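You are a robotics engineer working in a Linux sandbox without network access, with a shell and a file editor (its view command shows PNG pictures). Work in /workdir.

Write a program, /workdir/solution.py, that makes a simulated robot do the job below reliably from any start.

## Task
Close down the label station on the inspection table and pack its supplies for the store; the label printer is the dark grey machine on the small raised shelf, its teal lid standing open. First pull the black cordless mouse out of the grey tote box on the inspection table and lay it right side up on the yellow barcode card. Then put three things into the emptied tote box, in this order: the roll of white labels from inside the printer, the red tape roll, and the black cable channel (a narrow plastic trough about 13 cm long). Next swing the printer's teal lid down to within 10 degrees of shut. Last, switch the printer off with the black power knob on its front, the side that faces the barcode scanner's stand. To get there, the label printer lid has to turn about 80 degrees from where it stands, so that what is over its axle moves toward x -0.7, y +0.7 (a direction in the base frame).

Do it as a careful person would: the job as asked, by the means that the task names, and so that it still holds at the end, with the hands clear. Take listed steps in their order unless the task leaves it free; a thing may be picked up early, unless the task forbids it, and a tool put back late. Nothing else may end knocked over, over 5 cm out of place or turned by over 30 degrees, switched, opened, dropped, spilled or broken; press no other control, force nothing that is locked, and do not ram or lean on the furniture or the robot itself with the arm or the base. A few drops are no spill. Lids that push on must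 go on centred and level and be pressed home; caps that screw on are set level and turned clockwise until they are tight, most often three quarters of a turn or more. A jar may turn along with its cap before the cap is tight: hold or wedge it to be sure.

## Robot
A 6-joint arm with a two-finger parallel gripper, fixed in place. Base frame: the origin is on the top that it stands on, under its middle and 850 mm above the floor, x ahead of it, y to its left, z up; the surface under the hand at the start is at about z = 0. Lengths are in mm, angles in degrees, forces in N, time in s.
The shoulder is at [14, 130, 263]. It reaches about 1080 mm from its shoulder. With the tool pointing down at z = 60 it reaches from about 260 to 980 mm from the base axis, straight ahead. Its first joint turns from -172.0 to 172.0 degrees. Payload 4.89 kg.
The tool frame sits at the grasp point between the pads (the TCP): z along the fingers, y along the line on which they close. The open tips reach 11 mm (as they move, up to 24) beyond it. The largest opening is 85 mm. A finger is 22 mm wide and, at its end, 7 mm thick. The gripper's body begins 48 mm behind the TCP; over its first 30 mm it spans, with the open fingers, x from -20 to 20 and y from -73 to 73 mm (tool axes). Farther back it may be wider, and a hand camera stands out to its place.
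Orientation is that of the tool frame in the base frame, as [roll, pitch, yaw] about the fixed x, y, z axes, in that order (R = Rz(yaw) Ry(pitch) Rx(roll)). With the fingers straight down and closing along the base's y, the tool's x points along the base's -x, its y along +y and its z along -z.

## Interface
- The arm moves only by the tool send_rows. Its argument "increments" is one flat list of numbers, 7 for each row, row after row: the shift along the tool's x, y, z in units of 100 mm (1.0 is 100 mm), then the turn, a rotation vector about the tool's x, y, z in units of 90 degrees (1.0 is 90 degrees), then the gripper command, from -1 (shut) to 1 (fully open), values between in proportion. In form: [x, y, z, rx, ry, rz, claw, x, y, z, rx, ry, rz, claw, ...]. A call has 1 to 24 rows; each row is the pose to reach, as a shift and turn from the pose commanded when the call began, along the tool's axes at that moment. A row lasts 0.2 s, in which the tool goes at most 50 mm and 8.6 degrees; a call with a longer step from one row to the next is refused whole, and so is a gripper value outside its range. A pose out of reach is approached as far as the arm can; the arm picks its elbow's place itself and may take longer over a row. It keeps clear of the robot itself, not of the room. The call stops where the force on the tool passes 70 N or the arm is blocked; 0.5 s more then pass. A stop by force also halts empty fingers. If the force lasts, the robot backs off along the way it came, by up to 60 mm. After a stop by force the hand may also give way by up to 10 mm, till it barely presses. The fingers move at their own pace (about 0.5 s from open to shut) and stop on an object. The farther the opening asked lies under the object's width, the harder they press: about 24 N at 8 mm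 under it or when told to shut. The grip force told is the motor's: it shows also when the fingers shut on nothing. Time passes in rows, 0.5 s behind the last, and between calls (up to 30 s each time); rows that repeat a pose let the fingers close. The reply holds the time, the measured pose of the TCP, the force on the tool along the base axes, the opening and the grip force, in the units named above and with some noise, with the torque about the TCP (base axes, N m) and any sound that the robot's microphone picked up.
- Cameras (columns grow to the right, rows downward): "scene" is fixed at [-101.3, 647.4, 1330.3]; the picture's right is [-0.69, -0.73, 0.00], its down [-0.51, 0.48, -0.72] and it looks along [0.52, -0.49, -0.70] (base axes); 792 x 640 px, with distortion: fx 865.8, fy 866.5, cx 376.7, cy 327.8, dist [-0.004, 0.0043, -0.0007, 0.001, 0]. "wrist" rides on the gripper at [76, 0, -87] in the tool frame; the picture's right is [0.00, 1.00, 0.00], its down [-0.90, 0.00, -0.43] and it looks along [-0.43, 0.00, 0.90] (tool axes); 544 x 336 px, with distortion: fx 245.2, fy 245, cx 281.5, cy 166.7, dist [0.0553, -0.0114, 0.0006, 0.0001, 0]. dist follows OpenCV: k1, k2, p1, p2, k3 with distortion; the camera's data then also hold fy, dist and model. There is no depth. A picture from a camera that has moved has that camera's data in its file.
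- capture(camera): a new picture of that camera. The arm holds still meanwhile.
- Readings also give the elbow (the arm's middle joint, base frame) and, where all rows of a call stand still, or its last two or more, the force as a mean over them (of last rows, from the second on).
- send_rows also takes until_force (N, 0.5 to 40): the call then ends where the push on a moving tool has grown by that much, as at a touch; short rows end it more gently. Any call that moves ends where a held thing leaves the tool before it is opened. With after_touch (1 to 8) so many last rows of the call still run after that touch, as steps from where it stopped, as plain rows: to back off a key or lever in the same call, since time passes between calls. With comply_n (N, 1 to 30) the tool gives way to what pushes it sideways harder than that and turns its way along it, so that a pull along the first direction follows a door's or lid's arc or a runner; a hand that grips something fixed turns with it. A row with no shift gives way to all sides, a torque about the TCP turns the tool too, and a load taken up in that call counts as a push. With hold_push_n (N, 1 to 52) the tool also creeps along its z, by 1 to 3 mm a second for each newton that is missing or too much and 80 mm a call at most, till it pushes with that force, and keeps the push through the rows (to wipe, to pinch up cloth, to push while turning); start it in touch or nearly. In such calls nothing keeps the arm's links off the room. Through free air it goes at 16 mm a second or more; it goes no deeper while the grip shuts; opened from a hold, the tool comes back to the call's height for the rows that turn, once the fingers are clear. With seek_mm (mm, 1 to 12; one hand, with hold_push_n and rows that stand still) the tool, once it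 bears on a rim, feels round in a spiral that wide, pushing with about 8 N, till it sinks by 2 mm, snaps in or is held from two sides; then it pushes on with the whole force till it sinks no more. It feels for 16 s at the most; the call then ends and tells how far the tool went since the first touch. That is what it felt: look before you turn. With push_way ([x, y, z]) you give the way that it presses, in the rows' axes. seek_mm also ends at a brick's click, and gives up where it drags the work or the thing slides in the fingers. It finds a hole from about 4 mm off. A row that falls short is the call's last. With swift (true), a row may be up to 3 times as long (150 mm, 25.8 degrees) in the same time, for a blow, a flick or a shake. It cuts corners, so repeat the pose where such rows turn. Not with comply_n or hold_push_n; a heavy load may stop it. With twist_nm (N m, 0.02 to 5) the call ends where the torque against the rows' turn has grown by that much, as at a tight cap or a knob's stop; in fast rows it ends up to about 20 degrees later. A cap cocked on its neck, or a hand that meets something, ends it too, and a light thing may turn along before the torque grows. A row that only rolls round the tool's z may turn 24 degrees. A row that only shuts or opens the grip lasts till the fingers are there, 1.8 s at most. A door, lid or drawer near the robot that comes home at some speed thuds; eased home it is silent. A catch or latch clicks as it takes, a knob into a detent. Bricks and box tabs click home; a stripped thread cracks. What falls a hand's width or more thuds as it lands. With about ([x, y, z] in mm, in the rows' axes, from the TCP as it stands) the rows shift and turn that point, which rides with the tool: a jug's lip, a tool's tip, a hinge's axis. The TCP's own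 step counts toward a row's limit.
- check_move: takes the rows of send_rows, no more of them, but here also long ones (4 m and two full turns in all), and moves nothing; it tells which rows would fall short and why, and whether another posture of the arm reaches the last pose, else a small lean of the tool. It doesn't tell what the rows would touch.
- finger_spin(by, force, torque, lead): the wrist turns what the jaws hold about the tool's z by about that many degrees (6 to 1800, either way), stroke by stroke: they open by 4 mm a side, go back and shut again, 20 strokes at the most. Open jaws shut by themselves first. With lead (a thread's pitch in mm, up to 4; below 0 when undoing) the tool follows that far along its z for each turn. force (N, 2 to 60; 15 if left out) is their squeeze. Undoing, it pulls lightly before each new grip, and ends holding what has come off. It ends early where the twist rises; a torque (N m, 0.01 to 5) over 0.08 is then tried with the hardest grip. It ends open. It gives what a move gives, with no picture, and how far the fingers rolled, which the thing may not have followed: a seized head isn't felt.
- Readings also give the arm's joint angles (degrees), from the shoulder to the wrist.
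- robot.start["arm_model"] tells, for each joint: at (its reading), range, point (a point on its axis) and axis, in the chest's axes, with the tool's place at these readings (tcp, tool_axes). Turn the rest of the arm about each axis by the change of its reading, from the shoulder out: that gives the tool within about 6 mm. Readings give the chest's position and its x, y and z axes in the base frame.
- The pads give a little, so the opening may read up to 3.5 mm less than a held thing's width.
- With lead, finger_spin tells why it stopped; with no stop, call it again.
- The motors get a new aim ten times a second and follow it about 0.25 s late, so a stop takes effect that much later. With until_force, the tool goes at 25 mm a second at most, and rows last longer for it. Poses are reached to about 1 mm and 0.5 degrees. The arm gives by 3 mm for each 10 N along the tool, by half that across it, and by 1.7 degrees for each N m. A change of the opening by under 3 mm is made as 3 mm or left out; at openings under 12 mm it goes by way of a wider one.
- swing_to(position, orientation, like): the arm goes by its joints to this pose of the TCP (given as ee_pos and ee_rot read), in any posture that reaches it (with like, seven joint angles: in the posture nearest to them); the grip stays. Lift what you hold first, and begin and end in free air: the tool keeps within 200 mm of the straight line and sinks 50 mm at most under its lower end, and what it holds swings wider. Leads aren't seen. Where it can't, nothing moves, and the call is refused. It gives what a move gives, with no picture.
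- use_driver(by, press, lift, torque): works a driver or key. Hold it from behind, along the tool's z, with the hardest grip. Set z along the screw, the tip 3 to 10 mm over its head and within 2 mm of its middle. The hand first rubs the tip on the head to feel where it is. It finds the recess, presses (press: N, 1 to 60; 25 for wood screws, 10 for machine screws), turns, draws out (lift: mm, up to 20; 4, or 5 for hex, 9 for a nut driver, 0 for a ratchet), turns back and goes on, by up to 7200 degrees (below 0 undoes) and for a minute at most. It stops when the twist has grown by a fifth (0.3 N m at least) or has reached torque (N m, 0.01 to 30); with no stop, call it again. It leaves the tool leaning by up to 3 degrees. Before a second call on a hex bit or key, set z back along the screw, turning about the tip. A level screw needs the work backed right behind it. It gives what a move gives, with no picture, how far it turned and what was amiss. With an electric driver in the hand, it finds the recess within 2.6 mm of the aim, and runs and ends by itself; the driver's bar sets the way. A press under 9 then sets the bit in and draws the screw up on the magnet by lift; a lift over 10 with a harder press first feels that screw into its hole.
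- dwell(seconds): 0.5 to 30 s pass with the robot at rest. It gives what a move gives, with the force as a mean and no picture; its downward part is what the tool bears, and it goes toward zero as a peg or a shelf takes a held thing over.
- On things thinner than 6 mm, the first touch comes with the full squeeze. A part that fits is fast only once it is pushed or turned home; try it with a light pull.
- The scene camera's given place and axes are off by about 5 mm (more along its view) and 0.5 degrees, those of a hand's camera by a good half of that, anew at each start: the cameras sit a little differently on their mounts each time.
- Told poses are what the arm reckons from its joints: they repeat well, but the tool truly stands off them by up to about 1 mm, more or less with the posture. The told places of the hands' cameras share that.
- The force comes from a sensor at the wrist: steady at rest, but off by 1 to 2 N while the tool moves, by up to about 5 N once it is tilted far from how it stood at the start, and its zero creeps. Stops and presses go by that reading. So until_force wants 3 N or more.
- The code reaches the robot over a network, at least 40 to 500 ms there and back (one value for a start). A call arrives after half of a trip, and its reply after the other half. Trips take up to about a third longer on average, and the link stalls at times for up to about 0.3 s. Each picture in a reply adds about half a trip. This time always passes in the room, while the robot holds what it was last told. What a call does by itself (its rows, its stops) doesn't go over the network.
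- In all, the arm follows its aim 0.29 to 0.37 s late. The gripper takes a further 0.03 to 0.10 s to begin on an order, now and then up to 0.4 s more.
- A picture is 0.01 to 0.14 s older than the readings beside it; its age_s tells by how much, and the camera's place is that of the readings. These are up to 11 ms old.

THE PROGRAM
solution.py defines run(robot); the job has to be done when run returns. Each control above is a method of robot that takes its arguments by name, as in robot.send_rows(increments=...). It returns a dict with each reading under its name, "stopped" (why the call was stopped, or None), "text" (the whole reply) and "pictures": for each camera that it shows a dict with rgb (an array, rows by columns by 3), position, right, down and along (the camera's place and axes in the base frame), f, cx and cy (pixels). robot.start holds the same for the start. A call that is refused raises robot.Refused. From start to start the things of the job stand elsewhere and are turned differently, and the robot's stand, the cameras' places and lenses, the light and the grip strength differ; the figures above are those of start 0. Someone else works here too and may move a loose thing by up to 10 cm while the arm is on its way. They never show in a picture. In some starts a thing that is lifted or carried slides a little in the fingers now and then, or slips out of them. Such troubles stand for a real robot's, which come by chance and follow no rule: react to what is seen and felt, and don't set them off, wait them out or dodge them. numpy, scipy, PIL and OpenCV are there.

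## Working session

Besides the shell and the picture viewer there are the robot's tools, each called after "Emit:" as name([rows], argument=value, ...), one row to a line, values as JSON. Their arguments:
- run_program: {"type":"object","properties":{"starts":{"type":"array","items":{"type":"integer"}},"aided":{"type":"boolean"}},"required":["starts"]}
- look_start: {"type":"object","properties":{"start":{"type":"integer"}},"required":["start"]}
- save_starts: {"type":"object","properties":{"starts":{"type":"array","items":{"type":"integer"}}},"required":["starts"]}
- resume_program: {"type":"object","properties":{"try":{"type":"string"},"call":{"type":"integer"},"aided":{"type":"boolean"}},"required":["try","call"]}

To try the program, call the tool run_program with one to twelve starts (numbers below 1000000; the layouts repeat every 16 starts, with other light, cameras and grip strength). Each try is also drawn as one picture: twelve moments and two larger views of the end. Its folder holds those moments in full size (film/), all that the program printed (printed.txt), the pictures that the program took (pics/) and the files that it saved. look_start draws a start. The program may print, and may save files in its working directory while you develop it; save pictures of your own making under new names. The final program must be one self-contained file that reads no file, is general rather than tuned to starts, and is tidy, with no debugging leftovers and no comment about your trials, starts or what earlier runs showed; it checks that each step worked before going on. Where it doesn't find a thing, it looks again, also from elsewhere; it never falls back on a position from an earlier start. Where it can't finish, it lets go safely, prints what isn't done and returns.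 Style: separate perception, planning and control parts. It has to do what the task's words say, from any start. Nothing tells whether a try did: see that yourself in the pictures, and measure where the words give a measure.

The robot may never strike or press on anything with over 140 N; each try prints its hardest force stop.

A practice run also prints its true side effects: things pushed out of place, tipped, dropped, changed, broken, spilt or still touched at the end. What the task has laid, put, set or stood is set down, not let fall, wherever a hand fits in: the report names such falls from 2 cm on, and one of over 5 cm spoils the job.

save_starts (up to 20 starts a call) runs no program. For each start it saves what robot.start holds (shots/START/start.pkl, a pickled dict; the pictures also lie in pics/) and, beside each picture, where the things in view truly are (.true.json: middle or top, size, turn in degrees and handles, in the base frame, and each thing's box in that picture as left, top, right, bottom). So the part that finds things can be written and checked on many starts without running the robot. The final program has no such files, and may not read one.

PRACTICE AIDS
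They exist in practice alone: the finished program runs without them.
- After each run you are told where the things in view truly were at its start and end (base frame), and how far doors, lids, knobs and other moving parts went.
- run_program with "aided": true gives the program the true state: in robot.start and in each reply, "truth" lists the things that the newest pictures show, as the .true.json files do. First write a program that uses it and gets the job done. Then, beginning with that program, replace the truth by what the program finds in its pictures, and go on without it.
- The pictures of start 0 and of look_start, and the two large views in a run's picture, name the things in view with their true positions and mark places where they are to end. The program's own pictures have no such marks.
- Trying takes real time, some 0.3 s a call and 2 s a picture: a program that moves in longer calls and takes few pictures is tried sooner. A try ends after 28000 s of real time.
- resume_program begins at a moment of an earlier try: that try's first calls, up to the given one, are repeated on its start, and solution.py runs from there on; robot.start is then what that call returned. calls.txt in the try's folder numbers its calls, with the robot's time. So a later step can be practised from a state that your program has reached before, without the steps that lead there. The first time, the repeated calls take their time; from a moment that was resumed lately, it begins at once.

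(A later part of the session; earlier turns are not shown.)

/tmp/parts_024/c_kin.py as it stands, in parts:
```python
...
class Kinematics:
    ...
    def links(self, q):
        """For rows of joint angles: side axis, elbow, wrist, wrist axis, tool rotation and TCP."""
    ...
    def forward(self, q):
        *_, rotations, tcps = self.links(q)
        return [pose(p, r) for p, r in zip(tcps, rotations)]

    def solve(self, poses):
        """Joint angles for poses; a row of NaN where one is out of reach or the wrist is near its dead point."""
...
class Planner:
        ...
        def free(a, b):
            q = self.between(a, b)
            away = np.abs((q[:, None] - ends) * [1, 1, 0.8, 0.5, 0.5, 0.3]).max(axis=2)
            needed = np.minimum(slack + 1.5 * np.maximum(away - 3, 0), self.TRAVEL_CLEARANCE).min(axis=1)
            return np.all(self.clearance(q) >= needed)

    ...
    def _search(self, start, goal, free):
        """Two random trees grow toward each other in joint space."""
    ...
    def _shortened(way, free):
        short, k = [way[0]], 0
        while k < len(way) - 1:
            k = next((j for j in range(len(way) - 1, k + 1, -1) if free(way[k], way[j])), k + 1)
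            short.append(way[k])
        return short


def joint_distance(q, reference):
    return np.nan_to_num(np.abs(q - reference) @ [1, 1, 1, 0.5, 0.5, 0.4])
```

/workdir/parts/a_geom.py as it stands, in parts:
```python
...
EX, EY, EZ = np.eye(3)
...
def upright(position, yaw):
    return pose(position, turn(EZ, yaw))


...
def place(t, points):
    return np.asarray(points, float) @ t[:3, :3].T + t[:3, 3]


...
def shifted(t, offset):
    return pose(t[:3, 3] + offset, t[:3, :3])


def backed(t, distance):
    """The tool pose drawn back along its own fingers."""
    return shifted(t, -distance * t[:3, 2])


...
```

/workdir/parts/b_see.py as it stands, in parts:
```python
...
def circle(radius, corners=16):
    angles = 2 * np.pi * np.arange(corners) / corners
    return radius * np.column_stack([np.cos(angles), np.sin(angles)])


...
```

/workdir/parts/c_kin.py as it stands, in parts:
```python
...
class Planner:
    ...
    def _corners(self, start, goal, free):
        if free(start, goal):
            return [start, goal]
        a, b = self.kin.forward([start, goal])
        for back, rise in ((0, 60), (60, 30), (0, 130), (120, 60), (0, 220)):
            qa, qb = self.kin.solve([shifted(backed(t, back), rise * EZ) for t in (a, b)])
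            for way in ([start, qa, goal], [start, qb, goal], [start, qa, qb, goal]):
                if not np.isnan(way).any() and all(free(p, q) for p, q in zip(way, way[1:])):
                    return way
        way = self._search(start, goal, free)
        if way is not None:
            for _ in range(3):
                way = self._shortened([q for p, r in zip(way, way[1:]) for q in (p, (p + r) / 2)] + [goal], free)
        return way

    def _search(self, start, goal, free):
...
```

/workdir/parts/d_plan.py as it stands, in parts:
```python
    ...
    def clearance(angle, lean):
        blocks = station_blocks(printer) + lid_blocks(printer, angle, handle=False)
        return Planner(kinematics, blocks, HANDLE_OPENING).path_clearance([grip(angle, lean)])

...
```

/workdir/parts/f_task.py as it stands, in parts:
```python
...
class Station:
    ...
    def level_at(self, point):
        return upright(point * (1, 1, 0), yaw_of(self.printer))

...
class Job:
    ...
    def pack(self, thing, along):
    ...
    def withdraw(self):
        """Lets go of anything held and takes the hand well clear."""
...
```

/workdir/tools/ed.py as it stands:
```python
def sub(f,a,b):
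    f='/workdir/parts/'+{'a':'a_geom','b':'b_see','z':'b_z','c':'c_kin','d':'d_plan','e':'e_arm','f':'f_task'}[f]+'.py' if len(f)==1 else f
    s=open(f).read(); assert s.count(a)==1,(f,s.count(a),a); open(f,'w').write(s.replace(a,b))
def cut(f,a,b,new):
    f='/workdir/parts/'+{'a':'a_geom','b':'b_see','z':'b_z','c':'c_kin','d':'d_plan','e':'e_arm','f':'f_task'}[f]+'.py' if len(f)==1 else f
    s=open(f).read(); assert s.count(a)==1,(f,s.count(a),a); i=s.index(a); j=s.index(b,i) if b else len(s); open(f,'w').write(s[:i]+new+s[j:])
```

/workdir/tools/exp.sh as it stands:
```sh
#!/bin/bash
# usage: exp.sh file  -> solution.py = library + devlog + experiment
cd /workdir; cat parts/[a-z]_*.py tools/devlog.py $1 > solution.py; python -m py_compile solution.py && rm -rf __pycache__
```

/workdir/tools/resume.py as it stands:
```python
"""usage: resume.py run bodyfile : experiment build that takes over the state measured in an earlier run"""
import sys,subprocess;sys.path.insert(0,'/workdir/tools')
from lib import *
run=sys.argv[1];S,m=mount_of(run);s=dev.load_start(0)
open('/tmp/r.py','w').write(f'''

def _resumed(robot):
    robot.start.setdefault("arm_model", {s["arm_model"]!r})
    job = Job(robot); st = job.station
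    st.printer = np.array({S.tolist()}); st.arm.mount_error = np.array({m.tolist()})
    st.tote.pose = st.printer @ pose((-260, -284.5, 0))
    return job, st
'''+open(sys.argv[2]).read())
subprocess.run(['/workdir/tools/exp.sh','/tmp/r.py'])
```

```bash
cd /workdir && cp -r parts /tmp/parts_028b && python - <<'EOF'
import sys; sys.path.insert(0,'tools')
from ed import *
sub('c', """        a, b = self.kin.forward([start, goal])
        for back, rise in ((0, 60), (60, 30), (0, 130), (120, 60), (0, 220)):
            qa, qb = self.kin.solve([shifted(backed(t, back), rise * EZ) for t in (a, b)])
            for way in ([start, qa, goal], [start, qb, goal], [start, qa, qb, goal]):
                if not np.isnan(way).any() and all(free(p, q) for p, q in zip(way, way[1:])):
                    return way
        way = self._search(start, goal, free)
        if way is not None:
            for _ in range(3):
                way = self._shortened([q for p, r in zip(way, way[1:]) for q in (p, (p + r) / 2)] + [goal], free)
        return way
""", """        for way in sorted(self._detours(start, goal), key=self._toil)[:250]:
            if all(free(a, b) for a, b in zip(way, way[1:])):
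                return way
        way = self._search(start, goal, free)
        if way is not None:
            for _ in range(3):
                way = self._shortened([q for a, b in zip(way, way[1:]) for q in (a, (a + b) / 2)] + [goal], free)
        return way

    def _detours(self, start, goal):
        \"\"\"Yields ways through postures that lie beside or over the straight way's ends and middle.\"\"\"
        asides = [(0, 0), *circle(70, 8), *circle(150, 8)]
        moves = [(0, (*aside, rise)) for aside in asides for rise in (0, 60, 130, 220)] + [(60, 30 * EZ), (120, 60 * EZ)]
        poses = self.kin.forward([start, (start + goal) / 2, goal])
        q = self.kin.solve([shifted(backed(t, back), shift) for back, shift in moves for t in poses])
        for postures, usable in zip(q.reshape(-1, 3, 6), self.clearance(q).reshape(-1, 3) >= self.TRAVEL_CLEARANCE):
            yield from ([start, *postures[via], goal] for via in ([0], [1], [2], [0, 2]) if usable[via].all())

    def _toil(self, way):
        \"\"\"Long ways cost more, and so do high ones, from which a load would fall far.\"\"\"
        q = np.concatenate([np.linspace(a, b, 8) for a, b in zip(way, way[1:])])
        tcp = self.kin.links(q)[-1]
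        steps = np.linalg.norm(np.diff(tcp, axis=0), axis=1) + 2 * joint_distance(q[1:], q[:-1])
        return steps @ tcp[1:, 2]
""")
EOF
(CARRY=1 timeout 560 python tools/dry.py 0 1 2 3 4 5 6 7 > /tmp/a0.txt 2>&1 &) ; CARRY=1 timeout 560 python tools/dry.py 8 9 10 11 12 13 14 15 > /tmp/a1.txt 2>&1; sleep 15; cat /tmp/a0.txt /tmp/a1.txt
```

```text
0 m219/174/324 m217/170/114 l452/366/455 r144/142/309 c196/161/777 [24, 14, 6, 14, 12, 10, 13, 35] 127 316 25s
1 m218/172/298 m215/167/112 l461/387/525 r149/145/401 c139/135/388 [22, 14, 5, 14, 9, 10, 13, 34] 129 318 42s
2 m218/173/341 m214/171/115 l452/365/459 r157/150/302 c154/144/457 [18, 7, 6, 14, 8, 10, 13, 32] 127 309 52s
3 m225/179/413 m222/173/124 l452/366/455 r146/141/332 c159/151/435 [34, 13, 6, 13, 6, 10, 13, 34] 127 307 32s
4 m225/182/385 m220/173/120 l450/301/443 r141/140/294 c166/156/428 [33, 14, 7, 14, 6, 10, 13, 32] 128 303 41s
5 m218/172/445 m214/168/113 l452/366/458 r169/154/660 c185/163/680 [30, 14, 6, 12, 6, 10, 13, 33] 132 322 51s
6 m218/172/287 m215/171/109 l450/301/443 r147/142/331 c196/176/585 [28, 14, 7, 13, 10, 10, 13, 30] 129 315 23s
7 m218/173/405 m215/168/112 l453/300/721 r149/145/448 c175/162/589 [18, 14, 3, 14, 10, 10, 13, 34] 130 313 54s
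8 m198/167/384 m197/162/130 l452/366/458 r154/144/490 c181/157/734 [30, 9, 6, 14, 11, 10, 13, 33] 129 326 35s
9 m219/174/264 m215/169/113 l452/346/444 r152/147/378 c159/151/366 [32, 9, 7, 14, 6, 10, 13, 32] 126 309 41s
10 m218/172/391 m215/171/112 l452/366/455 r151/142/576 c151/146/369 [34, 13, 6, 14, 10, 10, 13, 34] 131 317 59s
11 m219/173/240 m216/170/131 l453/300/721 r139/137/258 c149/143/520 [26, 11, 3, 14, 6, 10, 13, 35] 131 329 55s
12 m219/174/384 m217/170/112 l450/301/443 r157/150/359 c154/144/494 [28, 14, 7, 14, 15, 10, 13, 32] 131 326 50s
13 m219/177/371 m215/170/110 l450/301/443 r147/142/328 c166/153/588 [28, 14, 7, 13, 12, 10, 13, 32] 127 316 28s
14 m225/182/437 m220/174/120 l452/366/458 r151/145/391 c157/145/539 [30, 14, 6, 13, 10, 10, 13, 34] 126 311 47s
15 m218/174/317 m215/167/113 l450/301/443 r155/149/349 c162/147/569 [28, 14, 7, 14, 15, 10, 13, 30] 127 306 26s
```

```bash
cd /workdir && sed -n 128,132p runs/028_start140/calls.txt; cat > /tmp/body140.py <<'EOF'


def _run(robot):
    job, st = _resumed(robot)
    st.card.pose = upright((347, -401, 0), 138)
    st.mouse.pose = upright((348, -403, 1), 138)
    st.roll.pose = upright((503, -108, 4), -45)
    st.tape.pose = upright((411, 30, 4), 0)
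    st.channel.has_fallen = True
    st.channel.hint = st.level_at(place(st.printer, (-29, -286, 0)))
    job.pack(st.channel, -5)
    print("channel done")
    job.withdraw()
EOF
python tools/resume.py 028_start140 /tmp/body140.py
```

```text
128 378.4 s send_rows
129 380.5 s send_rows
130 380.7 s capture
131 384.2 s send_rows
132 384.4 s capture
```

Emit:
resume_program(try="028_start140", call=130)

```text
start 140: the program ran to its end; ended at 478 s after 31 calls; force stops 0; side effects: none; picture: runs/029_start140/film.png
truly, at the start (base frame, mm): cordless mouse middle [445.0, -50.0, 21.0], turned 135.0 degrees; route card middle [347.0, -401.0, 0.0], turned 138.0 degrees; label roll middle [831.0, -32.0, 324.0], turned -135.0 degrees; order 4107 tote box top [445.0, -50.0, 4.0], turned 135.0 degrees; tape roll middle [648.0, -236.0, 10.0], turned -50.0 degrees; cable channel middle [825.0, -295.0, 12.0], turned -150.0 degrees; label printer lid middle [856.0, -57.0, 493.0], turned to 85.0 degrees (shut 0.0, open 85.0); label printer power switch middle [667.0, 33.0, 240.0], turned to 90.0 degrees (shut 0.0, open 90.0)
truly, at the end (base frame, mm): cordless mouse middle [348.0, -403.0, 18.0], turned 48.0 degrees; route card middle [347.0, -401.0, 0.0], turned 138.0 degrees; label roll middle [503.0, -108.0, 44.0], turned -135.0 degrees; order 4107 tote box top [445.0, -50.0, 4.0], turned 135.0 degrees; tape roll middle [411.0, 30.0, 14.0], turned -41.0 degrees; cable channel middle [430.0, -49.0, 16.0], turned -165.0 degrees; label printer lid middle [856.0, -57.0, 493.0], turned to 85.0 degrees (shut 0.0, open 85.0); label printer power switch middle [667.0, 33.0, 240.0], turned to 90.0 degrees (shut 0.0, open 90.0); tote box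 middle [445.0, -50.0, 50.0], turned 135.0 degrees; grey holder clamp middle [338.0, -194.0, 41.0], turned to 0.0 degrees (shut 0.0, open 90.0); barcode scanner middle [546.0, 323.0, 194.0], turned -170.0 degrees; harness connector middle [214.0, -86.0, 11.0], turned 62.0 degrees
truly, parts that move: label printer lid turns from 0 (shut) to 85 (open) degrees: 85 at the start, 85 to 85 on the way, 85 at the end; label printer power switch turns from 0 (shut) to 90 (open) degrees: 90 at the start, 90 to 90 on the way, 90 at the end; label printer print button slides from 0 (shut) to 5 (open) mm: -0 at the start, -0 to -0 on the way, -0 at the end; grey holder clamp turns from 0 (shut) to 90 (open) degrees: 0 at the start, 0 to 0 on the way, 0 at the end; blue holder clamp turns from 0 (shut) to 90 (open) degrees: 0 at the start, 0 to 0 on the way, 0 at the end
channel done
[] calls 31 wall 294 cpu 21
```

```bash
cd /workdir && sed -i 's/_ROWS = .*/_ROWS = {"mouse": 62, "label roll": 100, "red tape roll": 55, "cable channel": 62}/' tools/stress.py && tools/exp.sh tools/stress.py && wc -l solution.py
```

```text
2149 solution.py
```

Emit:
run_program(starts=[100,101,102,103,104,105,106,108,109,110,113,114])

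```text
start 100: the program ran to its end; ended at 648 s after 241 calls; force stops 0; side effects: mouse was dropped, not set down; picture: runs/030_start100/film.png
truly, at the start (base frame, mm): cordless mouse middle [445.0, -50.0, 21.0], turned 135.0 degrees; route card middle [520.0, -351.0, 0.0], turned 24.0 degrees; label roll middle [831.0, -32.0, 324.0], turned -135.0 degrees; order 4107 tote box top [445.0, -50.0, 4.0], turned 135.0 degrees; tape roll middle [395.0, -274.0, 10.0], turned -102.0 degrees; cable channel middle [760.0, -325.0, 12.0], turned -36.0 degrees; label printer lid middle [856.0, -57.0, 493.0], turned to 85.0 degrees (shut 0.0, open 85.0); label printer power switch middle [667.0, 33.0, 240.0], turned to 90.0 degrees (shut 0.0, open 90.0)
truly, at the end (base frame, mm): cordless mouse middle [520.0, -348.0, 18.0], turned 114.0 degrees; route card middle [520.0, -349.0, 0.0], turned 24.0 degrees; label roll middle [506.0, -129.0, 43.0], turned -135.0 degrees; order 4107 tote box top [446.0, -50.0, 4.0], turned 135.0 degrees; tape roll middle [394.0, 29.0, 14.0], turned -120.0 degrees; cable channel middle [419.0, -51.0, 16.0], turned -14.0 degrees; label printer lid middle [856.0, -57.0, 493.0], turned to 85.0 degrees (shut 0.0, open 85.0); label printer power switch middle [667.0, 33.0, 240.0], turned to 90.0 degrees (shut 0.0, open 90.0); label printer print button middle [656.0, 16.0, 315.0], slid to -0.0 (shut 0.0, open 5.0); tote box middle [446.0, -50.0, 50.0], turned 135.0 degrees; grey holder clamp middle [338.0, -194.0, 41.0], turned to 0.0 degrees (shut 0.0, open 90.0); barcode scanner middle [546.0, 323.0, 194.0], turned -170.0 degrees; harness connector middle [214.0, -86.0, 11.0], turned 62.0 degrees
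truly, parts that move: label printer lid turns from 0 (shut) to 85 (open) degrees: 85 at the start, 85 to 85 on the way, 85 at the end; label printer power switch turns from 0 (shut) to 90 (open) degrees: 90 at the start, 90 to 90 on the way, 90 at the end; label printer print button slides from 0 (shut) to 5 (open) mm: -0 at the start, -0 to -0 on the way, -0 at the end; grey holder clamp turns from 0 (shut) to 90 (open) degrees: 0 at the start, 0 to 0 on the way, 0 at the end; blue holder clamp turns from 0 (shut) to 90 (open) degrees: 0 at the start, 0 to 0 on the way, 0 at the end
slip mouse
slip label roll
slip red tape roll
slip red tape roll
slip cable channel
mouse ok; roll ok; tape ok; channel ok
[] calls 241 wall 1662 cpu 105

start 101: the program ran to its end; ended at 484 s after 169 calls; force stops 0; side effects: label roll was dropped, not set down; tape roll was dropped, not set down; label roll was let fall 29 cm into its place; tape roll was let fall 13 cm into its place; picture: runs/030_start101/film.png
truly, at the start (base frame, mm): cordless mouse middle [445.0, 21.0, 21.0], turned 135.0 degrees; route card middle [264.0, -301.0, 0.0], turned -35.0 degrees; label roll middle [831.0, 39.0, 324.0], turned -135.0 degrees; order 4107 tote box top [445.0, 21.0, 4.0], turned 135.0 degrees; tape roll middle [816.0, -191.0, 10.0], turned 170.0 degrees; cable channel middle [899.0, -379.0, 12.0], turned -61.0 degrees; label printer lid middle [856.0, 13.0, 493.0], turned to 85.0 degrees (shut 0.0, open 85.0); label printer power switch middle [667.0, 104.0, 240.0], turned to 90.0 degrees (shut 0.0, open 90.0); label printer print button middle [656.0, 86.0, 315.0], slid to -0.0 (shut 0.0, open 5.0); barcode scanner middle [546.0, 394.0, 194.0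], turned -170.0 degrees
truly, at the end (base frame, mm): cordless mouse middle [267.0, -302.0, 18.0], turned 56.0 degrees; route card middle [265.0, -302.0, 0.0], turned -35.0 degrees; label roll middle [474.0, -77.0, 43.0], turned -45.0 degrees; order 4107 tote box top [448.0, 20.0, 4.0], turned 135.0 degrees; tape roll middle [395.0, 88.0, 14.0], turned -148.0 degrees; cable channel middle [445.0, 24.0, 16.0], turned -135.0 degrees; label printer lid middle [856.0, 13.0, 493.0], turned to 85.0 degrees (shut 0.0, open 85.0); label printer power switch middle [667.0, 104.0, 240.0], turned to 90.0 degrees (shut 0.0, open 90.0); label printer print button middle [656.0, 86.0, 315.0], slid to -0.0 (shut 0.0, open 5.0); tote box middle [448.0, 20.0, 50.0], turned 135.0 degrees; grey holder clamp middle [338.0, -123.0, 41.0], turned to 0.0 degrees (shut 0.0, open 90.0); barcode scanner middle [546.0, 394.0, 194.0], turned -170.0 degrees; harness connector middle [214.0, -16.0, 11.0], turned 62.0 degrees
truly, parts that move: label printer lid turns from 0 (shut) to 85 (open) degrees: 85 at the start, 85 to 85 on the way, 85 at the end; label printer power switch turns from 0 (shut) to 90 (open) degrees: 90 at the start, 90 to 90 on the way, 90 at the end; label printer print button slides from 0 (shut) to 5 (open) mm: -0 at the start, -0 to -0 on the way, -0 at the end; grey holder clamp turns from 0 (shut) to 90 (open) degrees: 0 at the start, 0 to 0 on the way, 0 at the end; blue holder clamp turns from 0 (shut) to 90 (open) degrees: 0 at the start, 0 to 0 on the way, 0 at the end
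slip mouse
slip label roll
slip red tape roll
slip red tape roll
slip cable channel
slip cable channel
mouse ok; roll ok; tape ok; channel ok
[] calls 169 wall 1249 cpu 88

start 102: the program ran to its end; ended at 490 s after 179 calls; force stops 0; side effects: mouse was dropped, not set down; tape roll was dropped, not set down; channel was dropped, not set down; tape roll was let fall 6 cm into its place; cable channel was let fall 12 cm into its place; picture: runs/030_start102/film.png
truly, at the start (base frame, mm): cordless mouse middle [445.0, -50.0, 21.0], turned 135.0 degrees; route card middle [358.0, -287.0, 0.0], turned -136.0 degrees; label roll middle [831.0, -32.0, 324.0], turned -135.0 degrees; order 4107 tote box top [445.0, -50.0, 4.0], turned 135.0 degrees; tape roll middle [676.0, -171.0, 10.0], turned -159.0 degrees; cable channel middle [902.0, -353.0, 12.0], turned 152.0 degrees; label printer lid middle [856.0, -57.0, 493.0], turned to 85.0 degrees (shut 0.0, open 85.0); label printer power switch middle [667.0, 33.0, 240.0], turned to 90.0 degrees (shut 0.0, open 90.0)
truly, at the end (base frame, mm): cordless mouse middle [364.0, -294.0, 18.0], turned 133.0 degrees; route card middle [359.0, -288.0, 0.0], turned -137.0 degrees; label roll middle [492.0, -96.0, 44.0], turned -135.0 degrees; order 4107 tote box top [445.0, -50.0, 4.0], turned 135.0 degrees; tape roll middle [406.0, 32.0, 14.0], turned -133.0 degrees; cable channel middle [385.0, -41.0, 16.0], turned -16.0 degrees; label printer lid middle [856.0, -57.0, 493.0], turned to 85.0 degrees (shut 0.0, open 85.0); label printer power switch middle [667.0, 33.0, 240.0], turned to 90.0 degrees (shut 0.0, open 90.0); label printer print button middle [656.0, 16.0, 315.0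], slid to -0.0 (shut 0.0, open 5.0); tote box middle [445.0, -50.0, 50.0], turned 135.0 degrees; grey holder clamp middle [338.0, -194.0, 41.0], turned to 0.0 degrees (shut 0.0, open 90.0); harness connector middle [214.0, -86.0, 11.0], turned 62.0 degrees
truly, parts that move: label printer lid turns from 0 (shut) to 85 (open) degrees: 85 at the start, 85 to 85 on the way, 85 at the end; label printer power switch turns from 0 (shut) to 90 (open) degrees: 90 at the start, 90 to 90 on the way, 90 at the end; label printer print button slides from 0 (shut) to 5 (open) mm: -0 at the start, -0 to -0 on the way, -0 at the end; grey holder clamp turns from 0 (shut) to 90 (open) degrees: 0 at the start, 0 to 0 on the way, 0 at the end; blue holder clamp turns from 0 (shut) to 90 (open) degrees: 0 at the start, 0 to 0 on the way, 0 at the end
slip mouse
slip label roll
slip red tape roll
slip cable channel
mouse ok; roll ok; tape ok; channel ok
[] calls 179 wall 1290 cpu 68

start 103: the program ran to its end; ended at 642 s after 217 calls; force stops 0; side effects: mouse was dropped, not set down; label roll was dropped, not set down; tape roll was dropped, not set down; label roll was let fall 7 cm into its place; tape roll was let fall 14 cm into its place; picture: runs/030_start103/film.png
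truly, at the start (base frame, mm): cordless mouse middle [300.0, 380.0, 21.0], turned -180.0 degrees; route card middle [513.0, 123.0, 0.0], turned 30.0 degrees; label roll middle [560.0, 665.0, 324.0], turned -90.0 degrees; order 4107 tote box top [300.0, 380.0, 4.0], turned -180.0 degrees; tape roll middle [654.0, 314.0, 10.0], turned -75.0 degrees; cable channel middle [837.0, 467.0, 12.0], turned -87.0 degrees; label printer lid middle [596.0, 665.0, 493.0], turned to 85.0 degrees (shut 0.0, open 85.0); label printer power switch middle [398.0, 595.0, 240.0], turned to 90.0 degrees (shut 0.0, open 90.0)
truly, at the end (base frame, mm): cordless mouse middle [513.0, 123.0, 18.0], turned 120.0 degrees; route card middle [514.0, 123.0, 0.0], turned 30.0 degrees; label roll middle [594.0, 661.0, 325.0], turned -90.0 degrees; order 4107 tote box top [300.0, 380.0, 4.0], turned 180.0 degrees; tape roll middle [216.0, 390.0, 14.0], turned -17.0 degrees; cable channel middle [300.0, 380.0, 16.0], turned 90.0 degrees; label printer lid middle [596.0, 665.0, 493.0], turned to 85.0 degrees (shut 0.0, open 85.0); label printer power switch middle [398.0, 595.0, 240.0], turned to 90.0 degrees (shut 0.0, open 90.0); label printer print button middle [403.0, 575.0, 315.0], slid to -0.0 (shut 0.0, open 5.0); tote box middle [300.0, 380.0, 50.0], turned 180.0 degrees; grey holder clamp middle [326.0, 202.0, 41.0], turned to 0.0 degrees (shut 0.0, open 90.0); barcode scanner middle [108.0, 714.0, 194.0], turned -125.0 degrees; harness connector middle [162.0, 190.0, 11.0], turned 107.0 degrees
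truly, parts that move: label printer lid turns from 0 (shut) to 85 (open) degrees: 85 at the start, 85 to 85 on the way, 85 at the end; label printer power switch turns from 0 (shut) to 90 (open) degrees: 90 at the start, 90 to 90 on the way, 90 at the end; label printer print button slides from 0 (shut) to 5 (open) mm: -0 at the start, -0 to -0 on the way, -0 at the end; grey holder clamp turns from 0 (shut) to 90 (open) degrees: 0 at the start, 0 to 0 on the way, 0 at the end; blue holder clamp turns from 0 (shut) to 90 (open) degrees: 0 at the start, 0 to 0 on the way, 0 at the end
slip mouse
slip label roll
slip red tape roll
slip cable channel
mouse ok; roll FAILED the label roll was not found; tape ok; channel ok
[] calls 217 wall 2148 cpu 183

start 104: the program ran to its end; ended at 469 s after 176 calls; force stops 0; side effects: label roll was dropped, not set down; label roll was let fall 12 cm into its place; picture: runs/030_start104/film.png
truly, at the start (base frame, mm): cordless mouse middle [445.0, 21.0, 21.0], turned 135.0 degrees; route card middle [347.0, -211.0, 0.0], turned -17.0 degrees; label roll middle [831.0, 39.0, 324.0], turned -135.0 degrees; order 4107 tote box top [445.0, 21.0, 4.0], turned 135.0 degrees; tape roll middle [728.0, -265.0, 10.0], turned 101.0 degrees; cable channel middle [826.0, -170.0, 12.0], turned 179.0 degrees; label printer lid middle [856.0, 13.0, 493.0], turned to 85.0 degrees (shut 0.0, open 85.0); label printer power switch middle [667.0, 104.0, 240.0], turned to 90.0 degrees (shut 0.0, open 90.0)
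truly, at the end (base frame, mm): cordless mouse middle [350.0, -223.0, 18.0], turned 103.0 degrees; route card middle [347.0, -211.0, 0.0], turned -17.0 degrees; label roll middle [495.0, -39.0, 44.0], turned -134.0 degrees; order 4107 tote box top [446.0, 17.0, 4.0], turned 136.0 degrees; tape roll middle [405.0, 98.0, 14.0], turned 27.0 degrees; cable channel middle [434.0, 14.0, 16.0], turned 16.0 degrees; label printer lid middle [856.0, 13.0, 493.0], turned to 85.0 degrees (shut 0.0, open 85.0); label printer power switch middle [667.0, 104.0, 240.0], turned to 90.0 degrees (shut 0.0, open 90.0); label printer print button middle [656.0, 86.0, 315.0], slid to -0.0 (shut 0.0, open 5.0); tote box middle [446.0, 17.0, 50.0], turned 136.0 degrees; grey holder clamp middle [338.0, -123.0, 41.0], turned to 0.0 degrees (shut 0.0, open 90.0); harness connector middle [214.0, -16.0, 11.0], turned 62.0 degrees; barcode scanner middle [546.0, 394.0, 194.0], turned -170.0 degrees
truly, parts that move: label printer lid turns from 0 (shut) to 85 (open) degrees: 85 at the start, 85 to 85 on the way, 85 at the end; label printer power switch turns from 0 (shut) to 90 (open) degrees: 90 at the start, 90 to 90 on the way, 90 at the end; label printer print button slides from 0 (shut) to 5 (open) mm: -0 at the start, -0 to -0 on the way, -0 at the end; grey holder clamp turns from 0 (shut) to 90 (open) degrees: 0 at the start, 0 to 0 on the way, 0 at the end; blue holder clamp turns from 0 (shut) to 90 (open) degrees: 0 at the start, 0 to 0 on the way, 0 at the end
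slip mouse
slip label roll
slip red tape roll
slip cable channel
mouse ok; roll ok; tape ok; channel ok
[] calls 176 wall 1350 cpu 81

start 105: the program ran to its end; ended at 773 s after 261 calls; force stops 0; side effects: tape roll was dropped, not set down; tape roll was let fall 10 cm into its place; picture: runs/030_start105/film.png
truly, at the start (base frame, mm): cordless mouse middle [330.0, -300.0, 21.0], turned 90.0 degrees; route card middle [101.0, -447.0, 0.0], turned 34.0 degrees; label roll middle [615.0, -560.0, 324.0], turned -180.0 degrees; order 4107 tote box top [330.0, -300.0, 4.0], turned 90.0 degrees; tape roll middle [222.0, -578.0, 10.0], turned 26.0 degrees; cable channel middle [286.0, -659.0, 12.0], turned -176.0 degrees; label printer lid middle [615.0, -596.0, 493.0], turned to 85.0 degrees (shut 0.0, open 85.0); label printer power switch middle [545.0, -398.0, 240.0], turned to 90.0 degrees (shut 0.0, open 90.0)
truly, at the end (base frame, mm): cordless mouse middle [57.0, -444.0, 18.0], turned 127.0 degrees; route card middle [58.0, -445.0, 0.0], turned 37.0 degrees; label roll middle [320.0, -393.0, 44.0], turned 175.0 degrees; order 4107 tote box top [331.0, -300.0, 4.0], turned 90.0 degrees; tape roll middle [340.0, -218.0, 14.0], turned 21.0 degrees; cable channel middle [341.0, -296.0, 16.0], turned 180.0 degrees; label printer lid middle [615.0, -596.0, 493.0], turned to 85.0 degrees (shut 0.0, open 85.0); label printer power switch middle [545.0, -398.0, 240.0], turned to 90.0 degrees (shut 0.0, open 90.0); label printer print button middle [525.0, -403.0, 315.0], slid to -0.0 (shut 0.0, open 5.0); tote box middle [331.0, -300.0, 50.0], turned 90.0 degrees; grey holder clamp middle [152.0, -326.0, 41.0], turned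 to -0.0 degrees (shut 0.0, open 90.0); harness connector middle [140.0, -162.0, 11.0], turned 17.0 degrees; barcode scanner middle [665.0, -107.0, 194.0], turned 145.0 degrees
truly, parts that move: label printer lid turns from 0 (shut) to 85 (open) degrees: 85 at the start, 85 to 85 on the way, 85 at the end; label printer power switch turns from 0 (shut) to 90 (open) degrees: 90 at the start, 90 to 90 on the way, 90 at the end; label printer print button slides from 0 (shut) to 5 (open) mm: -0 at the start, -0 to -0 on the way, -0 at the end; grey holder clamp turns from 0 (shut) to 90 (open) degrees: 0 at the start, 0 to 0 on the way, -0 at the end; blue holder clamp turns from 0 (shut) to 90 (open) degrees: 0 at the start, 0 to 0 on the way, 0 at the end
slip mouse
slip mouse
slip label roll
slip red tape roll
slip cable channel
slip cable channel
mouse ok; roll ok; tape ok; channel ok
[] calls 261 wall 2120 cpu 174

start 106: the program ran to its end; ended at 455 s after 157 calls; force stops 0; side effects: mouse was dropped, not set down; tape roll was dropped, not set down; tape roll was let fall 10 cm into its place; picture: runs/030_start106/film.png
truly, at the start (base frame, mm): cordless mouse middle [516.0, 21.0, 21.0], turned 135.0 degrees; route card middle [481.0, -279.0, 0.0], turned -3.0 degrees; label roll middle [902.0, 39.0, 324.0], turned -135.0 degrees; order 4107 tote box top [516.0, 21.0, 4.0], turned 135.0 degrees; tape roll middle [869.0, -243.0, 10.0], turned -38.0 degrees; cable channel middle [745.0, -258.0, 12.0], turned -139.0 degrees; label printer lid middle [927.0, 13.0, 493.0], turned to 85.0 degrees (shut 0.0, open 85.0); label printer power switch middle [738.0, 104.0, 240.0], turned to 90.0 degrees (shut 0.0, open 90.0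)
truly, at the end (base frame, mm): cordless mouse middle [481.0, -280.0, 18.0], turned 87.0 degrees; route card middle [481.0, -279.0, 0.0], turned -3.0 degrees; label roll middle [574.0, -36.0, 44.0], turned -135.0 degrees; order 4107 tote box top [516.0, 21.0, 4.0], turned 135.0 degrees; tape roll middle [465.0, 87.0, 14.0], turned 27.0 degrees; cable channel middle [524.0, 28.0, 16.0], turned 15.0 degrees; label printer lid middle [927.0, 13.0, 493.0], turned to 85.0 degrees (shut 0.0, open 85.0); label printer power switch middle [738.0, 104.0, 240.0], turned to 90.0 degrees (shut 0.0, open 90.0); label printer print button middle [727.0, 86.0, 315.0], slid to -0.0 (shut 0.0, open 5.0); tote box middle [516.0, 21.0, 50.0], turned 135.0 degrees; grey holder clamp middle [409.0, -123.0, 41.0], turned to 0.0 degrees (shut 0.0, open 90.0); harness connector middle [284.0, -16.0, 11.0], turned 62.0 degrees; barcode scanner middle [617.0, 394.0, 194.0], turned -170.0 degrees
truly, parts that move: label printer lid turns from 0 (shut) to 85 (open) degrees: 85 at the start, 85 to 85 on the way, 85 at the end; label printer power switch turns from 0 (shut) to 90 (open) degrees: 90 at the start, 90 to 90 on the way, 90 at the end; label printer print button slides from 0 (shut) to 5 (open) mm: -0 at the start, -0 to -0 on the way, -0 at the end; grey holder clamp turns from 0 (shut) to 90 (open) degrees: 0 at the start, 0 to 0 on the way, 0 at the end; blue holder clamp turns from 0 (shut) to 90 (open) degrees: 0 at the start, 0 to 0 on the way, 0 at the end
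slip mouse
slip red tape roll
slip cable channel
mouse ok; roll ok; tape ok; channel ok
[] calls 157 wall 1215 cpu 73

start 108: the program ran to its end; ended at 764 s after 243 calls; force stops 1, the hardest at 70 N; side effects: none; picture: runs/030_start108/film.png
truly, at the start (base frame, mm): cordless mouse middle [445.0, -50.0, 21.0], turned 135.0 degrees; route card middle [347.0, -401.0, 0.0], turned 138.0 degrees; label roll middle [831.0, -32.0, 324.0], turned -135.0 degrees; order 4107 tote box top [445.0, -50.0, 4.0], turned 135.0 degrees; tape roll middle [648.0, -236.0, 10.0], turned -50.0 degrees; cable channel middle [825.0, -295.0, 12.0], turned -150.0 degrees; label printer lid middle [856.0, -57.0, 493.0], turned to 85.0 degrees (shut 0.0, open 85.0); label printer power switch middle [667.0, 33.0, 240.0], turned to 90.0 degrees (shut 0.0, open 90.0)
truly, at the end (base frame, mm): cordless mouse middle [347.0, -400.0, 18.0], turned 48.0 degrees; route card middle [347.0, -401.0, 0.0], turned 138.0 degrees; label roll middle [518.0, -119.0, 43.0], turned 45.0 degrees; order 4107 tote box top [446.0, -50.0, 4.0], turned 135.0 degrees; tape roll middle [395.0, 16.0, 14.0], turned -3.0 degrees; cable channel middle [451.0, -56.0, 16.0], turned -164.0 degrees; label printer lid middle [856.0, -57.0, 493.0], turned to 85.0 degrees (shut 0.0, open 85.0); label printer power switch middle [667.0, 33.0, 240.0], turned to 90.0 degrees (shut 0.0, open 90.0); label printer print button middle [656.0, 16.0, 315.0], slid to -0.0 (shut 0.0, open 5.0); tote box middle [446.0, -50.0, 50.0], turned 135.0 degrees; grey holder clamp middle [338.0, -194.0, 41.0], turned to 0.0 degrees (shut 0.0, open 90.0); harness connector middle [214.0, -86.0,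 11.0], turned 62.0 degrees; barcode scanner middle [546.0, 323.0, 194.0], turned -170.0 degrees
truly, parts that move: label printer lid turns from 0 (shut) to 85 (open) degrees: 85 at the start, 85 to 85 on the way, 85 at the end; label printer power switch turns from 0 (shut) to 90 (open) degrees: 90 at the start, 90 to 90 on the way, 90 at the end; label printer print button slides from 0 (shut) to 5 (open) mm: -0 at the start, -0 to -0 on the way, -0 at the end; grey holder clamp turns from 0 (shut) to 90 (open) degrees: 0 at the start, 0 to 0 on the way, 0 at the end; blue holder clamp turns from 0 (shut) to 90 (open) degrees: 0 at the start, 0 to 0 on the way, 0 at the end
slip mouse
slip label roll
slip label roll
slip red tape roll
slip red tape roll
slip red tape roll
slip cable channel
mouse ok; roll ok; tape ok; channel ok
['stops so far: 1, the hardest at 70 N'] calls 243 wall 2010 cpu 145

start 109: the program ran to its end; ended at 885 s after 305 calls; force stops 0; side effects: tape roll was dropped, not set down; channel was dropped, not set down; tape roll was let fall 8 cm into its place; cable channel was let fall 10 cm into its place; picture: runs/030_start109/film.png
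truly, at the start (base frame, mm): cordless mouse middle [445.0, -50.0, 21.0], turned 135.0 degrees; route card middle [565.0, -407.0, 0.0], turned 105.0 degrees; label roll middle [831.0, -32.0, 324.0], turned -135.0 degrees; order 4107 tote box top [445.0, -50.0, 4.0], turned 135.0 degrees; tape roll middle [680.0, -162.0, 10.0], turned -59.0 degrees; cable channel middle [856.0, -250.0, 12.0], turned -169.0 degrees; label printer lid middle [856.0, -57.0, 493.0], turned to 85.0 degrees (shut 0.0, open 85.0); label printer power switch middle [667.0, 33.0, 240.0], turned to 90.0 degrees (shut 0.0, open 90.0)
truly, at the end (base frame, mm): cordless mouse middle [540.0, -416.0, 18.0], turned 16.0 degrees; route card middle [539.0, -417.0, 0.0], turned 106.0 degrees; label roll middle [503.0, -108.0, 43.0], turned -135.0 degrees; order 4107 tote box top [445.0, -50.0, 4.0], turned 135.0 degrees; tape roll middle [393.0, 16.0, 14.0], turned -3.0 degrees; cable channel middle [432.0, -36.0, 16.0], turned -147.0 degrees; label printer lid middle [856.0, -57.0, 493.0], turned to 85.0 degrees (shut 0.0, open 85.0); tote box middle [445.0, -50.0, 50.0], turned 135.0 degrees; grey holder clamp middle [338.0, -194.0, 41.0], turned to 0.0 degrees (shut 0.0, open 90.0); harness connector middle [214.0, -86.0, 11.0], turned 62.0 degrees; barcode scanner middle [546.0, 323.0, 194.0], turned -170.0 degrees
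truly, parts that move: label printer lid turns from 0 (shut) to 85 (open) degrees: 85 at the start, 85 to 85 on the way, 85 at the end; label printer power switch turns from 0 (shut) to 90 (open) degrees: 90 at the start, 90 to 90 on the way, 90 at the end; label printer print button slides from 0 (shut) to 5 (open) mm: -0 at the start, -0 to -0 on the way, -0 at the end; grey holder clamp turns from 0 (shut) to 90 (open) degrees: 0 at the start, 0 to 0 on the way, 0 at the end; scanner trigger slides from 0 (shut) to 5 (open) mm: -0 at the start, -0 to -0 on the way, -0 at the end; blue holder clamp turns from 0 (shut) to 90 (open) degrees: 0 at the start, 0 to 0 on the way, 0 at the end
slip mouse
slip label roll
slip red tape roll
slip cable channel
mouse ok; roll ok; tape ok; channel ok
[] calls 305 wall 2256 cpu 141

start 110: the program ran to its end; ended at 558 s after 170 calls; force stops 0; side effects: mouse was dropped, not set down; tape roll was dropped, not set down; tape roll was let fall 12 cm into its place; picture: runs/030_start110/film.png
truly, at the start (base frame, mm): cordless mouse middle [445.0, 21.0, 21.0], turned 135.0 degrees; route card middle [614.0, -307.0, 0.0], turned -130.0 degrees; label roll middle [831.0, 39.0, 324.0], turned -135.0 degrees; order 4107 tote box top [445.0, 21.0, 4.0], turned 135.0 degrees; tape roll middle [724.0, -133.0, 10.0], turned 49.0 degrees; cable channel middle [848.0, -257.0, 12.0], turned 164.0 degrees; label printer lid middle [856.0, 13.0, 493.0], turned to 85.0 degrees (shut 0.0, open 85.0); label printer power switch middle [667.0, 104.0, 240.0], turned to 90.0 degrees (shut 0.0, open 90.0); label printer print button middle [656.0, 86.0, 315.0], slid to -0.0 (shut 0.0, open 5.0); barcode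 scanner middle [546.0, 394.0, 194.0], turned -170.0 degrees
truly, at the end (base frame, mm): cordless mouse middle [614.0, -308.0, 18.0], turned 140.0 degrees; route card middle [614.0, -307.0, 0.0], turned -130.0 degrees; label roll middle [501.0, -34.0, 43.0], turned -135.0 degrees; order 4107 tote box top [445.0, 21.0, 4.0], turned 135.0 degrees; tape roll middle [393.0, 87.0, 14.0], turned 133.0 degrees; cable channel middle [441.0, 41.0, 16.0], turned 75.0 degrees; label printer lid middle [856.0, 13.0, 493.0], turned to 85.0 degrees (shut 0.0, open 85.0); label printer power switch middle [667.0, 104.0, 240.0], turned to 90.0 degrees (shut 0.0, open 90.0); label printer print button middle [656.0, 86.0, 315.0], slid to -0.0 (shut 0.0, open 5.0); tote box middle [445.0, 21.0, 50.0], turned 135.0 degrees; grey holder clamp middle [338.0, -123.0, 41.0], turned to 0.0 degrees (shut 0.0, open 90.0); barcode scanner middle [546.0, 394.0, 194.0], turned -170.0 degrees; harness connector middle [214.0, -16.0, 11.0], turned 62.0 degrees
truly, parts that move: label printer lid turns from 0 (shut) to 85 (open) degrees: 85 at the start, 85 to 85 on the way, 85 at the end; label printer power switch turns from 0 (shut) to 90 (open) degrees: 90 at the start, 90 to 90 on the way, 90 at the end; label printer print button slides from 0 (shut) to 5 (open) mm: -0 at the start, -0 to -0 on the way, -0 at the end; grey holder clamp turns from 0 (shut) to 90 (open) degrees: 0 at the start, 0 to 0 on the way, 0 at the end
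slip mouse
slip label roll
slip label roll
slip red tape roll
slip cable channel
mouse ok; roll ok; tape ok; channel ok
[] calls 170 wall 1550 cpu 80

start 113: the program ran to its end; ended at 693 s after 222 calls; force stops 0; side effects: tape roll was dropped, not set down; tape roll was let fall 9 cm into its place; picture: runs/030_start113/film.png
truly, at the start (base frame, mm): cordless mouse middle [300.0, 330.0, 21.0], turned 180.0 degrees; route card middle [404.0, 6.0, 0.0], turned -108.0 degrees; label roll middle [560.0, 615.0, 324.0], turned -90.0 degrees; order 4107 tote box top [300.0, 330.0, 4.0], turned 180.0 degrees; tape roll middle [596.0, 212.0, 10.0], turned -55.0 degrees; cable channel middle [674.0, 374.0, 12.0], turned 119.0 degrees; label printer lid middle [597.0, 615.0, 493.0], turned to 85.0 degrees (shut 0.0, open 85.0); label printer power switch middle [398.0, 545.0, 240.0], turned to 90.0 degrees (shut 0.0, open 90.0)
truly, at the end (base frame, mm): cordless mouse middle [402.0, 6.0, 18.0], turned 164.0 degrees; route card middle [402.0, 6.0, 0.0], turned -106.0 degrees; label roll middle [391.0, 331.0, 34.0], turned -91.0 degrees; order 4107 tote box top [300.0, 327.0, 4.0], turned -179.0 degrees; tape roll middle [217.0, 315.0, 14.0], turned -51.0 degrees; cable channel middle [306.0, 317.0, 16.0], turned 121.0 degrees; label printer lid middle [597.0, 615.0, 493.0], turned to 85.0 degrees (shut 0.0, open 85.0); label printer power switch middle [398.0, 545.0, 240.0], turned to 90.0 degrees (shut 0.0, open 90.0); label printer print button middle [403.0, 525.0, 315.0], slid to -0.0 (shut 0.0, open 5.0); tote box middle [300.0, 327.0, 50.0], turned -179.0 degrees; grey holder clamp middle [326.0, 152.0, 41.0], turned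 to 0.0 degrees (shut 0.0, open 90.0); barcode scanner middle [108.0, 664.0, 194.0], turned -125.0 degrees; harness connector middle [162.0, 140.0, 11.0], turned 107.0 degrees
truly, parts that move: label printer lid turns from 0 (shut) to 85 (open) degrees: 85 at the start, 85 to 85 on the way, 85 at the end; label printer power switch turns from 0 (shut) to 90 (open) degrees: 90 at the start, 90 to 90 on the way, 90 at the end; label printer print button slides from 0 (shut) to 5 (open) mm: -0 at the start, -0 to -0 on the way, -0 at the end; grey holder clamp turns from 0 (shut) to 90 (open) degrees: 0 at the start, 0 to 0 on the way, 0 at the end; blue holder clamp turns from 0 (shut) to 90 (open) degrees: 0 at the start, 0 to 0 on the way, 0 at the end
slip mouse
slip label roll
slip red tape roll
slip cable channel
mouse ok; roll FAILED the label roll was not found; tape ok; channel ok
[] calls 222 wall 1989 cpu 193

start 114: the program ran to its end; ended at 817 s after 256 calls; force stops 0; side effects: label roll was dropped, not set down; picture: runs/030_start114/film.png
truly, at the start (base frame, mm): cordless mouse middle [330.0, -250.0, 21.0], turned 90.0 degrees; route card middle [94.0, -495.0, 0.0], turned 52.0 degrees; label roll middle [615.0, -510.0, 324.0], turned -180.0 degrees; order 4107 tote box top [330.0, -250.0, 4.0], turned 90.0 degrees; tape roll middle [372.0, -472.0, 10.0], turned -94.0 degrees; cable channel middle [373.0, -653.0, 12.0], turned 93.0 degrees; label printer lid middle [615.0, -546.0, 493.0], turned to 85.0 degrees (shut 0.0, open 85.0); label printer power switch middle [545.0, -348.0, 240.0], turned to 90.0 degrees (shut 0.0, open 90.0)
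truly, at the end (base frame, mm): cordless mouse middle [94.0, -494.0, 18.0], turned -53.0 degrees; route card middle [94.0, -494.0, 0.0], turned 52.0 degrees; order 4107 tote box top [330.0, -250.0, 4.0], turned 90.0 degrees; tape roll middle [321.0, -167.0, 14.0], turned 105.0 degrees; cable channel middle [329.0, -252.0, 16.0], turned 30.0 degrees; label printer lid middle [615.0, -546.0, 493.0], turned to 85.0 degrees (shut 0.0, open 85.0); label printer power switch middle [545.0, -348.0, 240.0], turned to 90.0 degrees (shut 0.0, open 90.0); label printer print button middle [525.0, -353.0, 315.0], slid to -0.0 (shut 0.0, open 5.0); tote box middle [330.0, -250.0, 50.0], turned 90.0 degrees; grey holder clamp middle [152.0, -276.0, 41.0], turned to 0.0 degrees (shut 0.0, open 90.0); harness connector middle [140.0, -112.0, 11.0], turned 17.0 degrees; barcode scanner middle [667.0, -56.0, 194.0], turned 142.0 degrees
truly, parts that move: label printer lid turns from 0 (shut) to 85 (open) degrees: 85 at the start, 85 to 85 on the way, 85 at the end; label printer power switch turns from 0 (shut) to 90 (open) degrees: 90 at the start, 90 to 90 on the way, 90 at the end; label printer print button slides from 0 (shut) to 5 (open) mm: -0 at the start, -0 to -0 on the way, -0 at the end; grey holder clamp turns from 0 (shut) to 90 (open) degrees: 0 at the start, 0 to 0 on the way, 0 at the end; blue holder clamp turns from 0 (shut) to 90 (open) degrees: 0 at the start, 0 to 0 on the way, 0 at the end
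slip mouse
slip label roll
slip red tape roll
slip red tape roll
slip cable channel
mouse ok; roll FAILED the label roll was not found; tape ok; channel ok
[] calls 256 wall 2611 cpu 170
```

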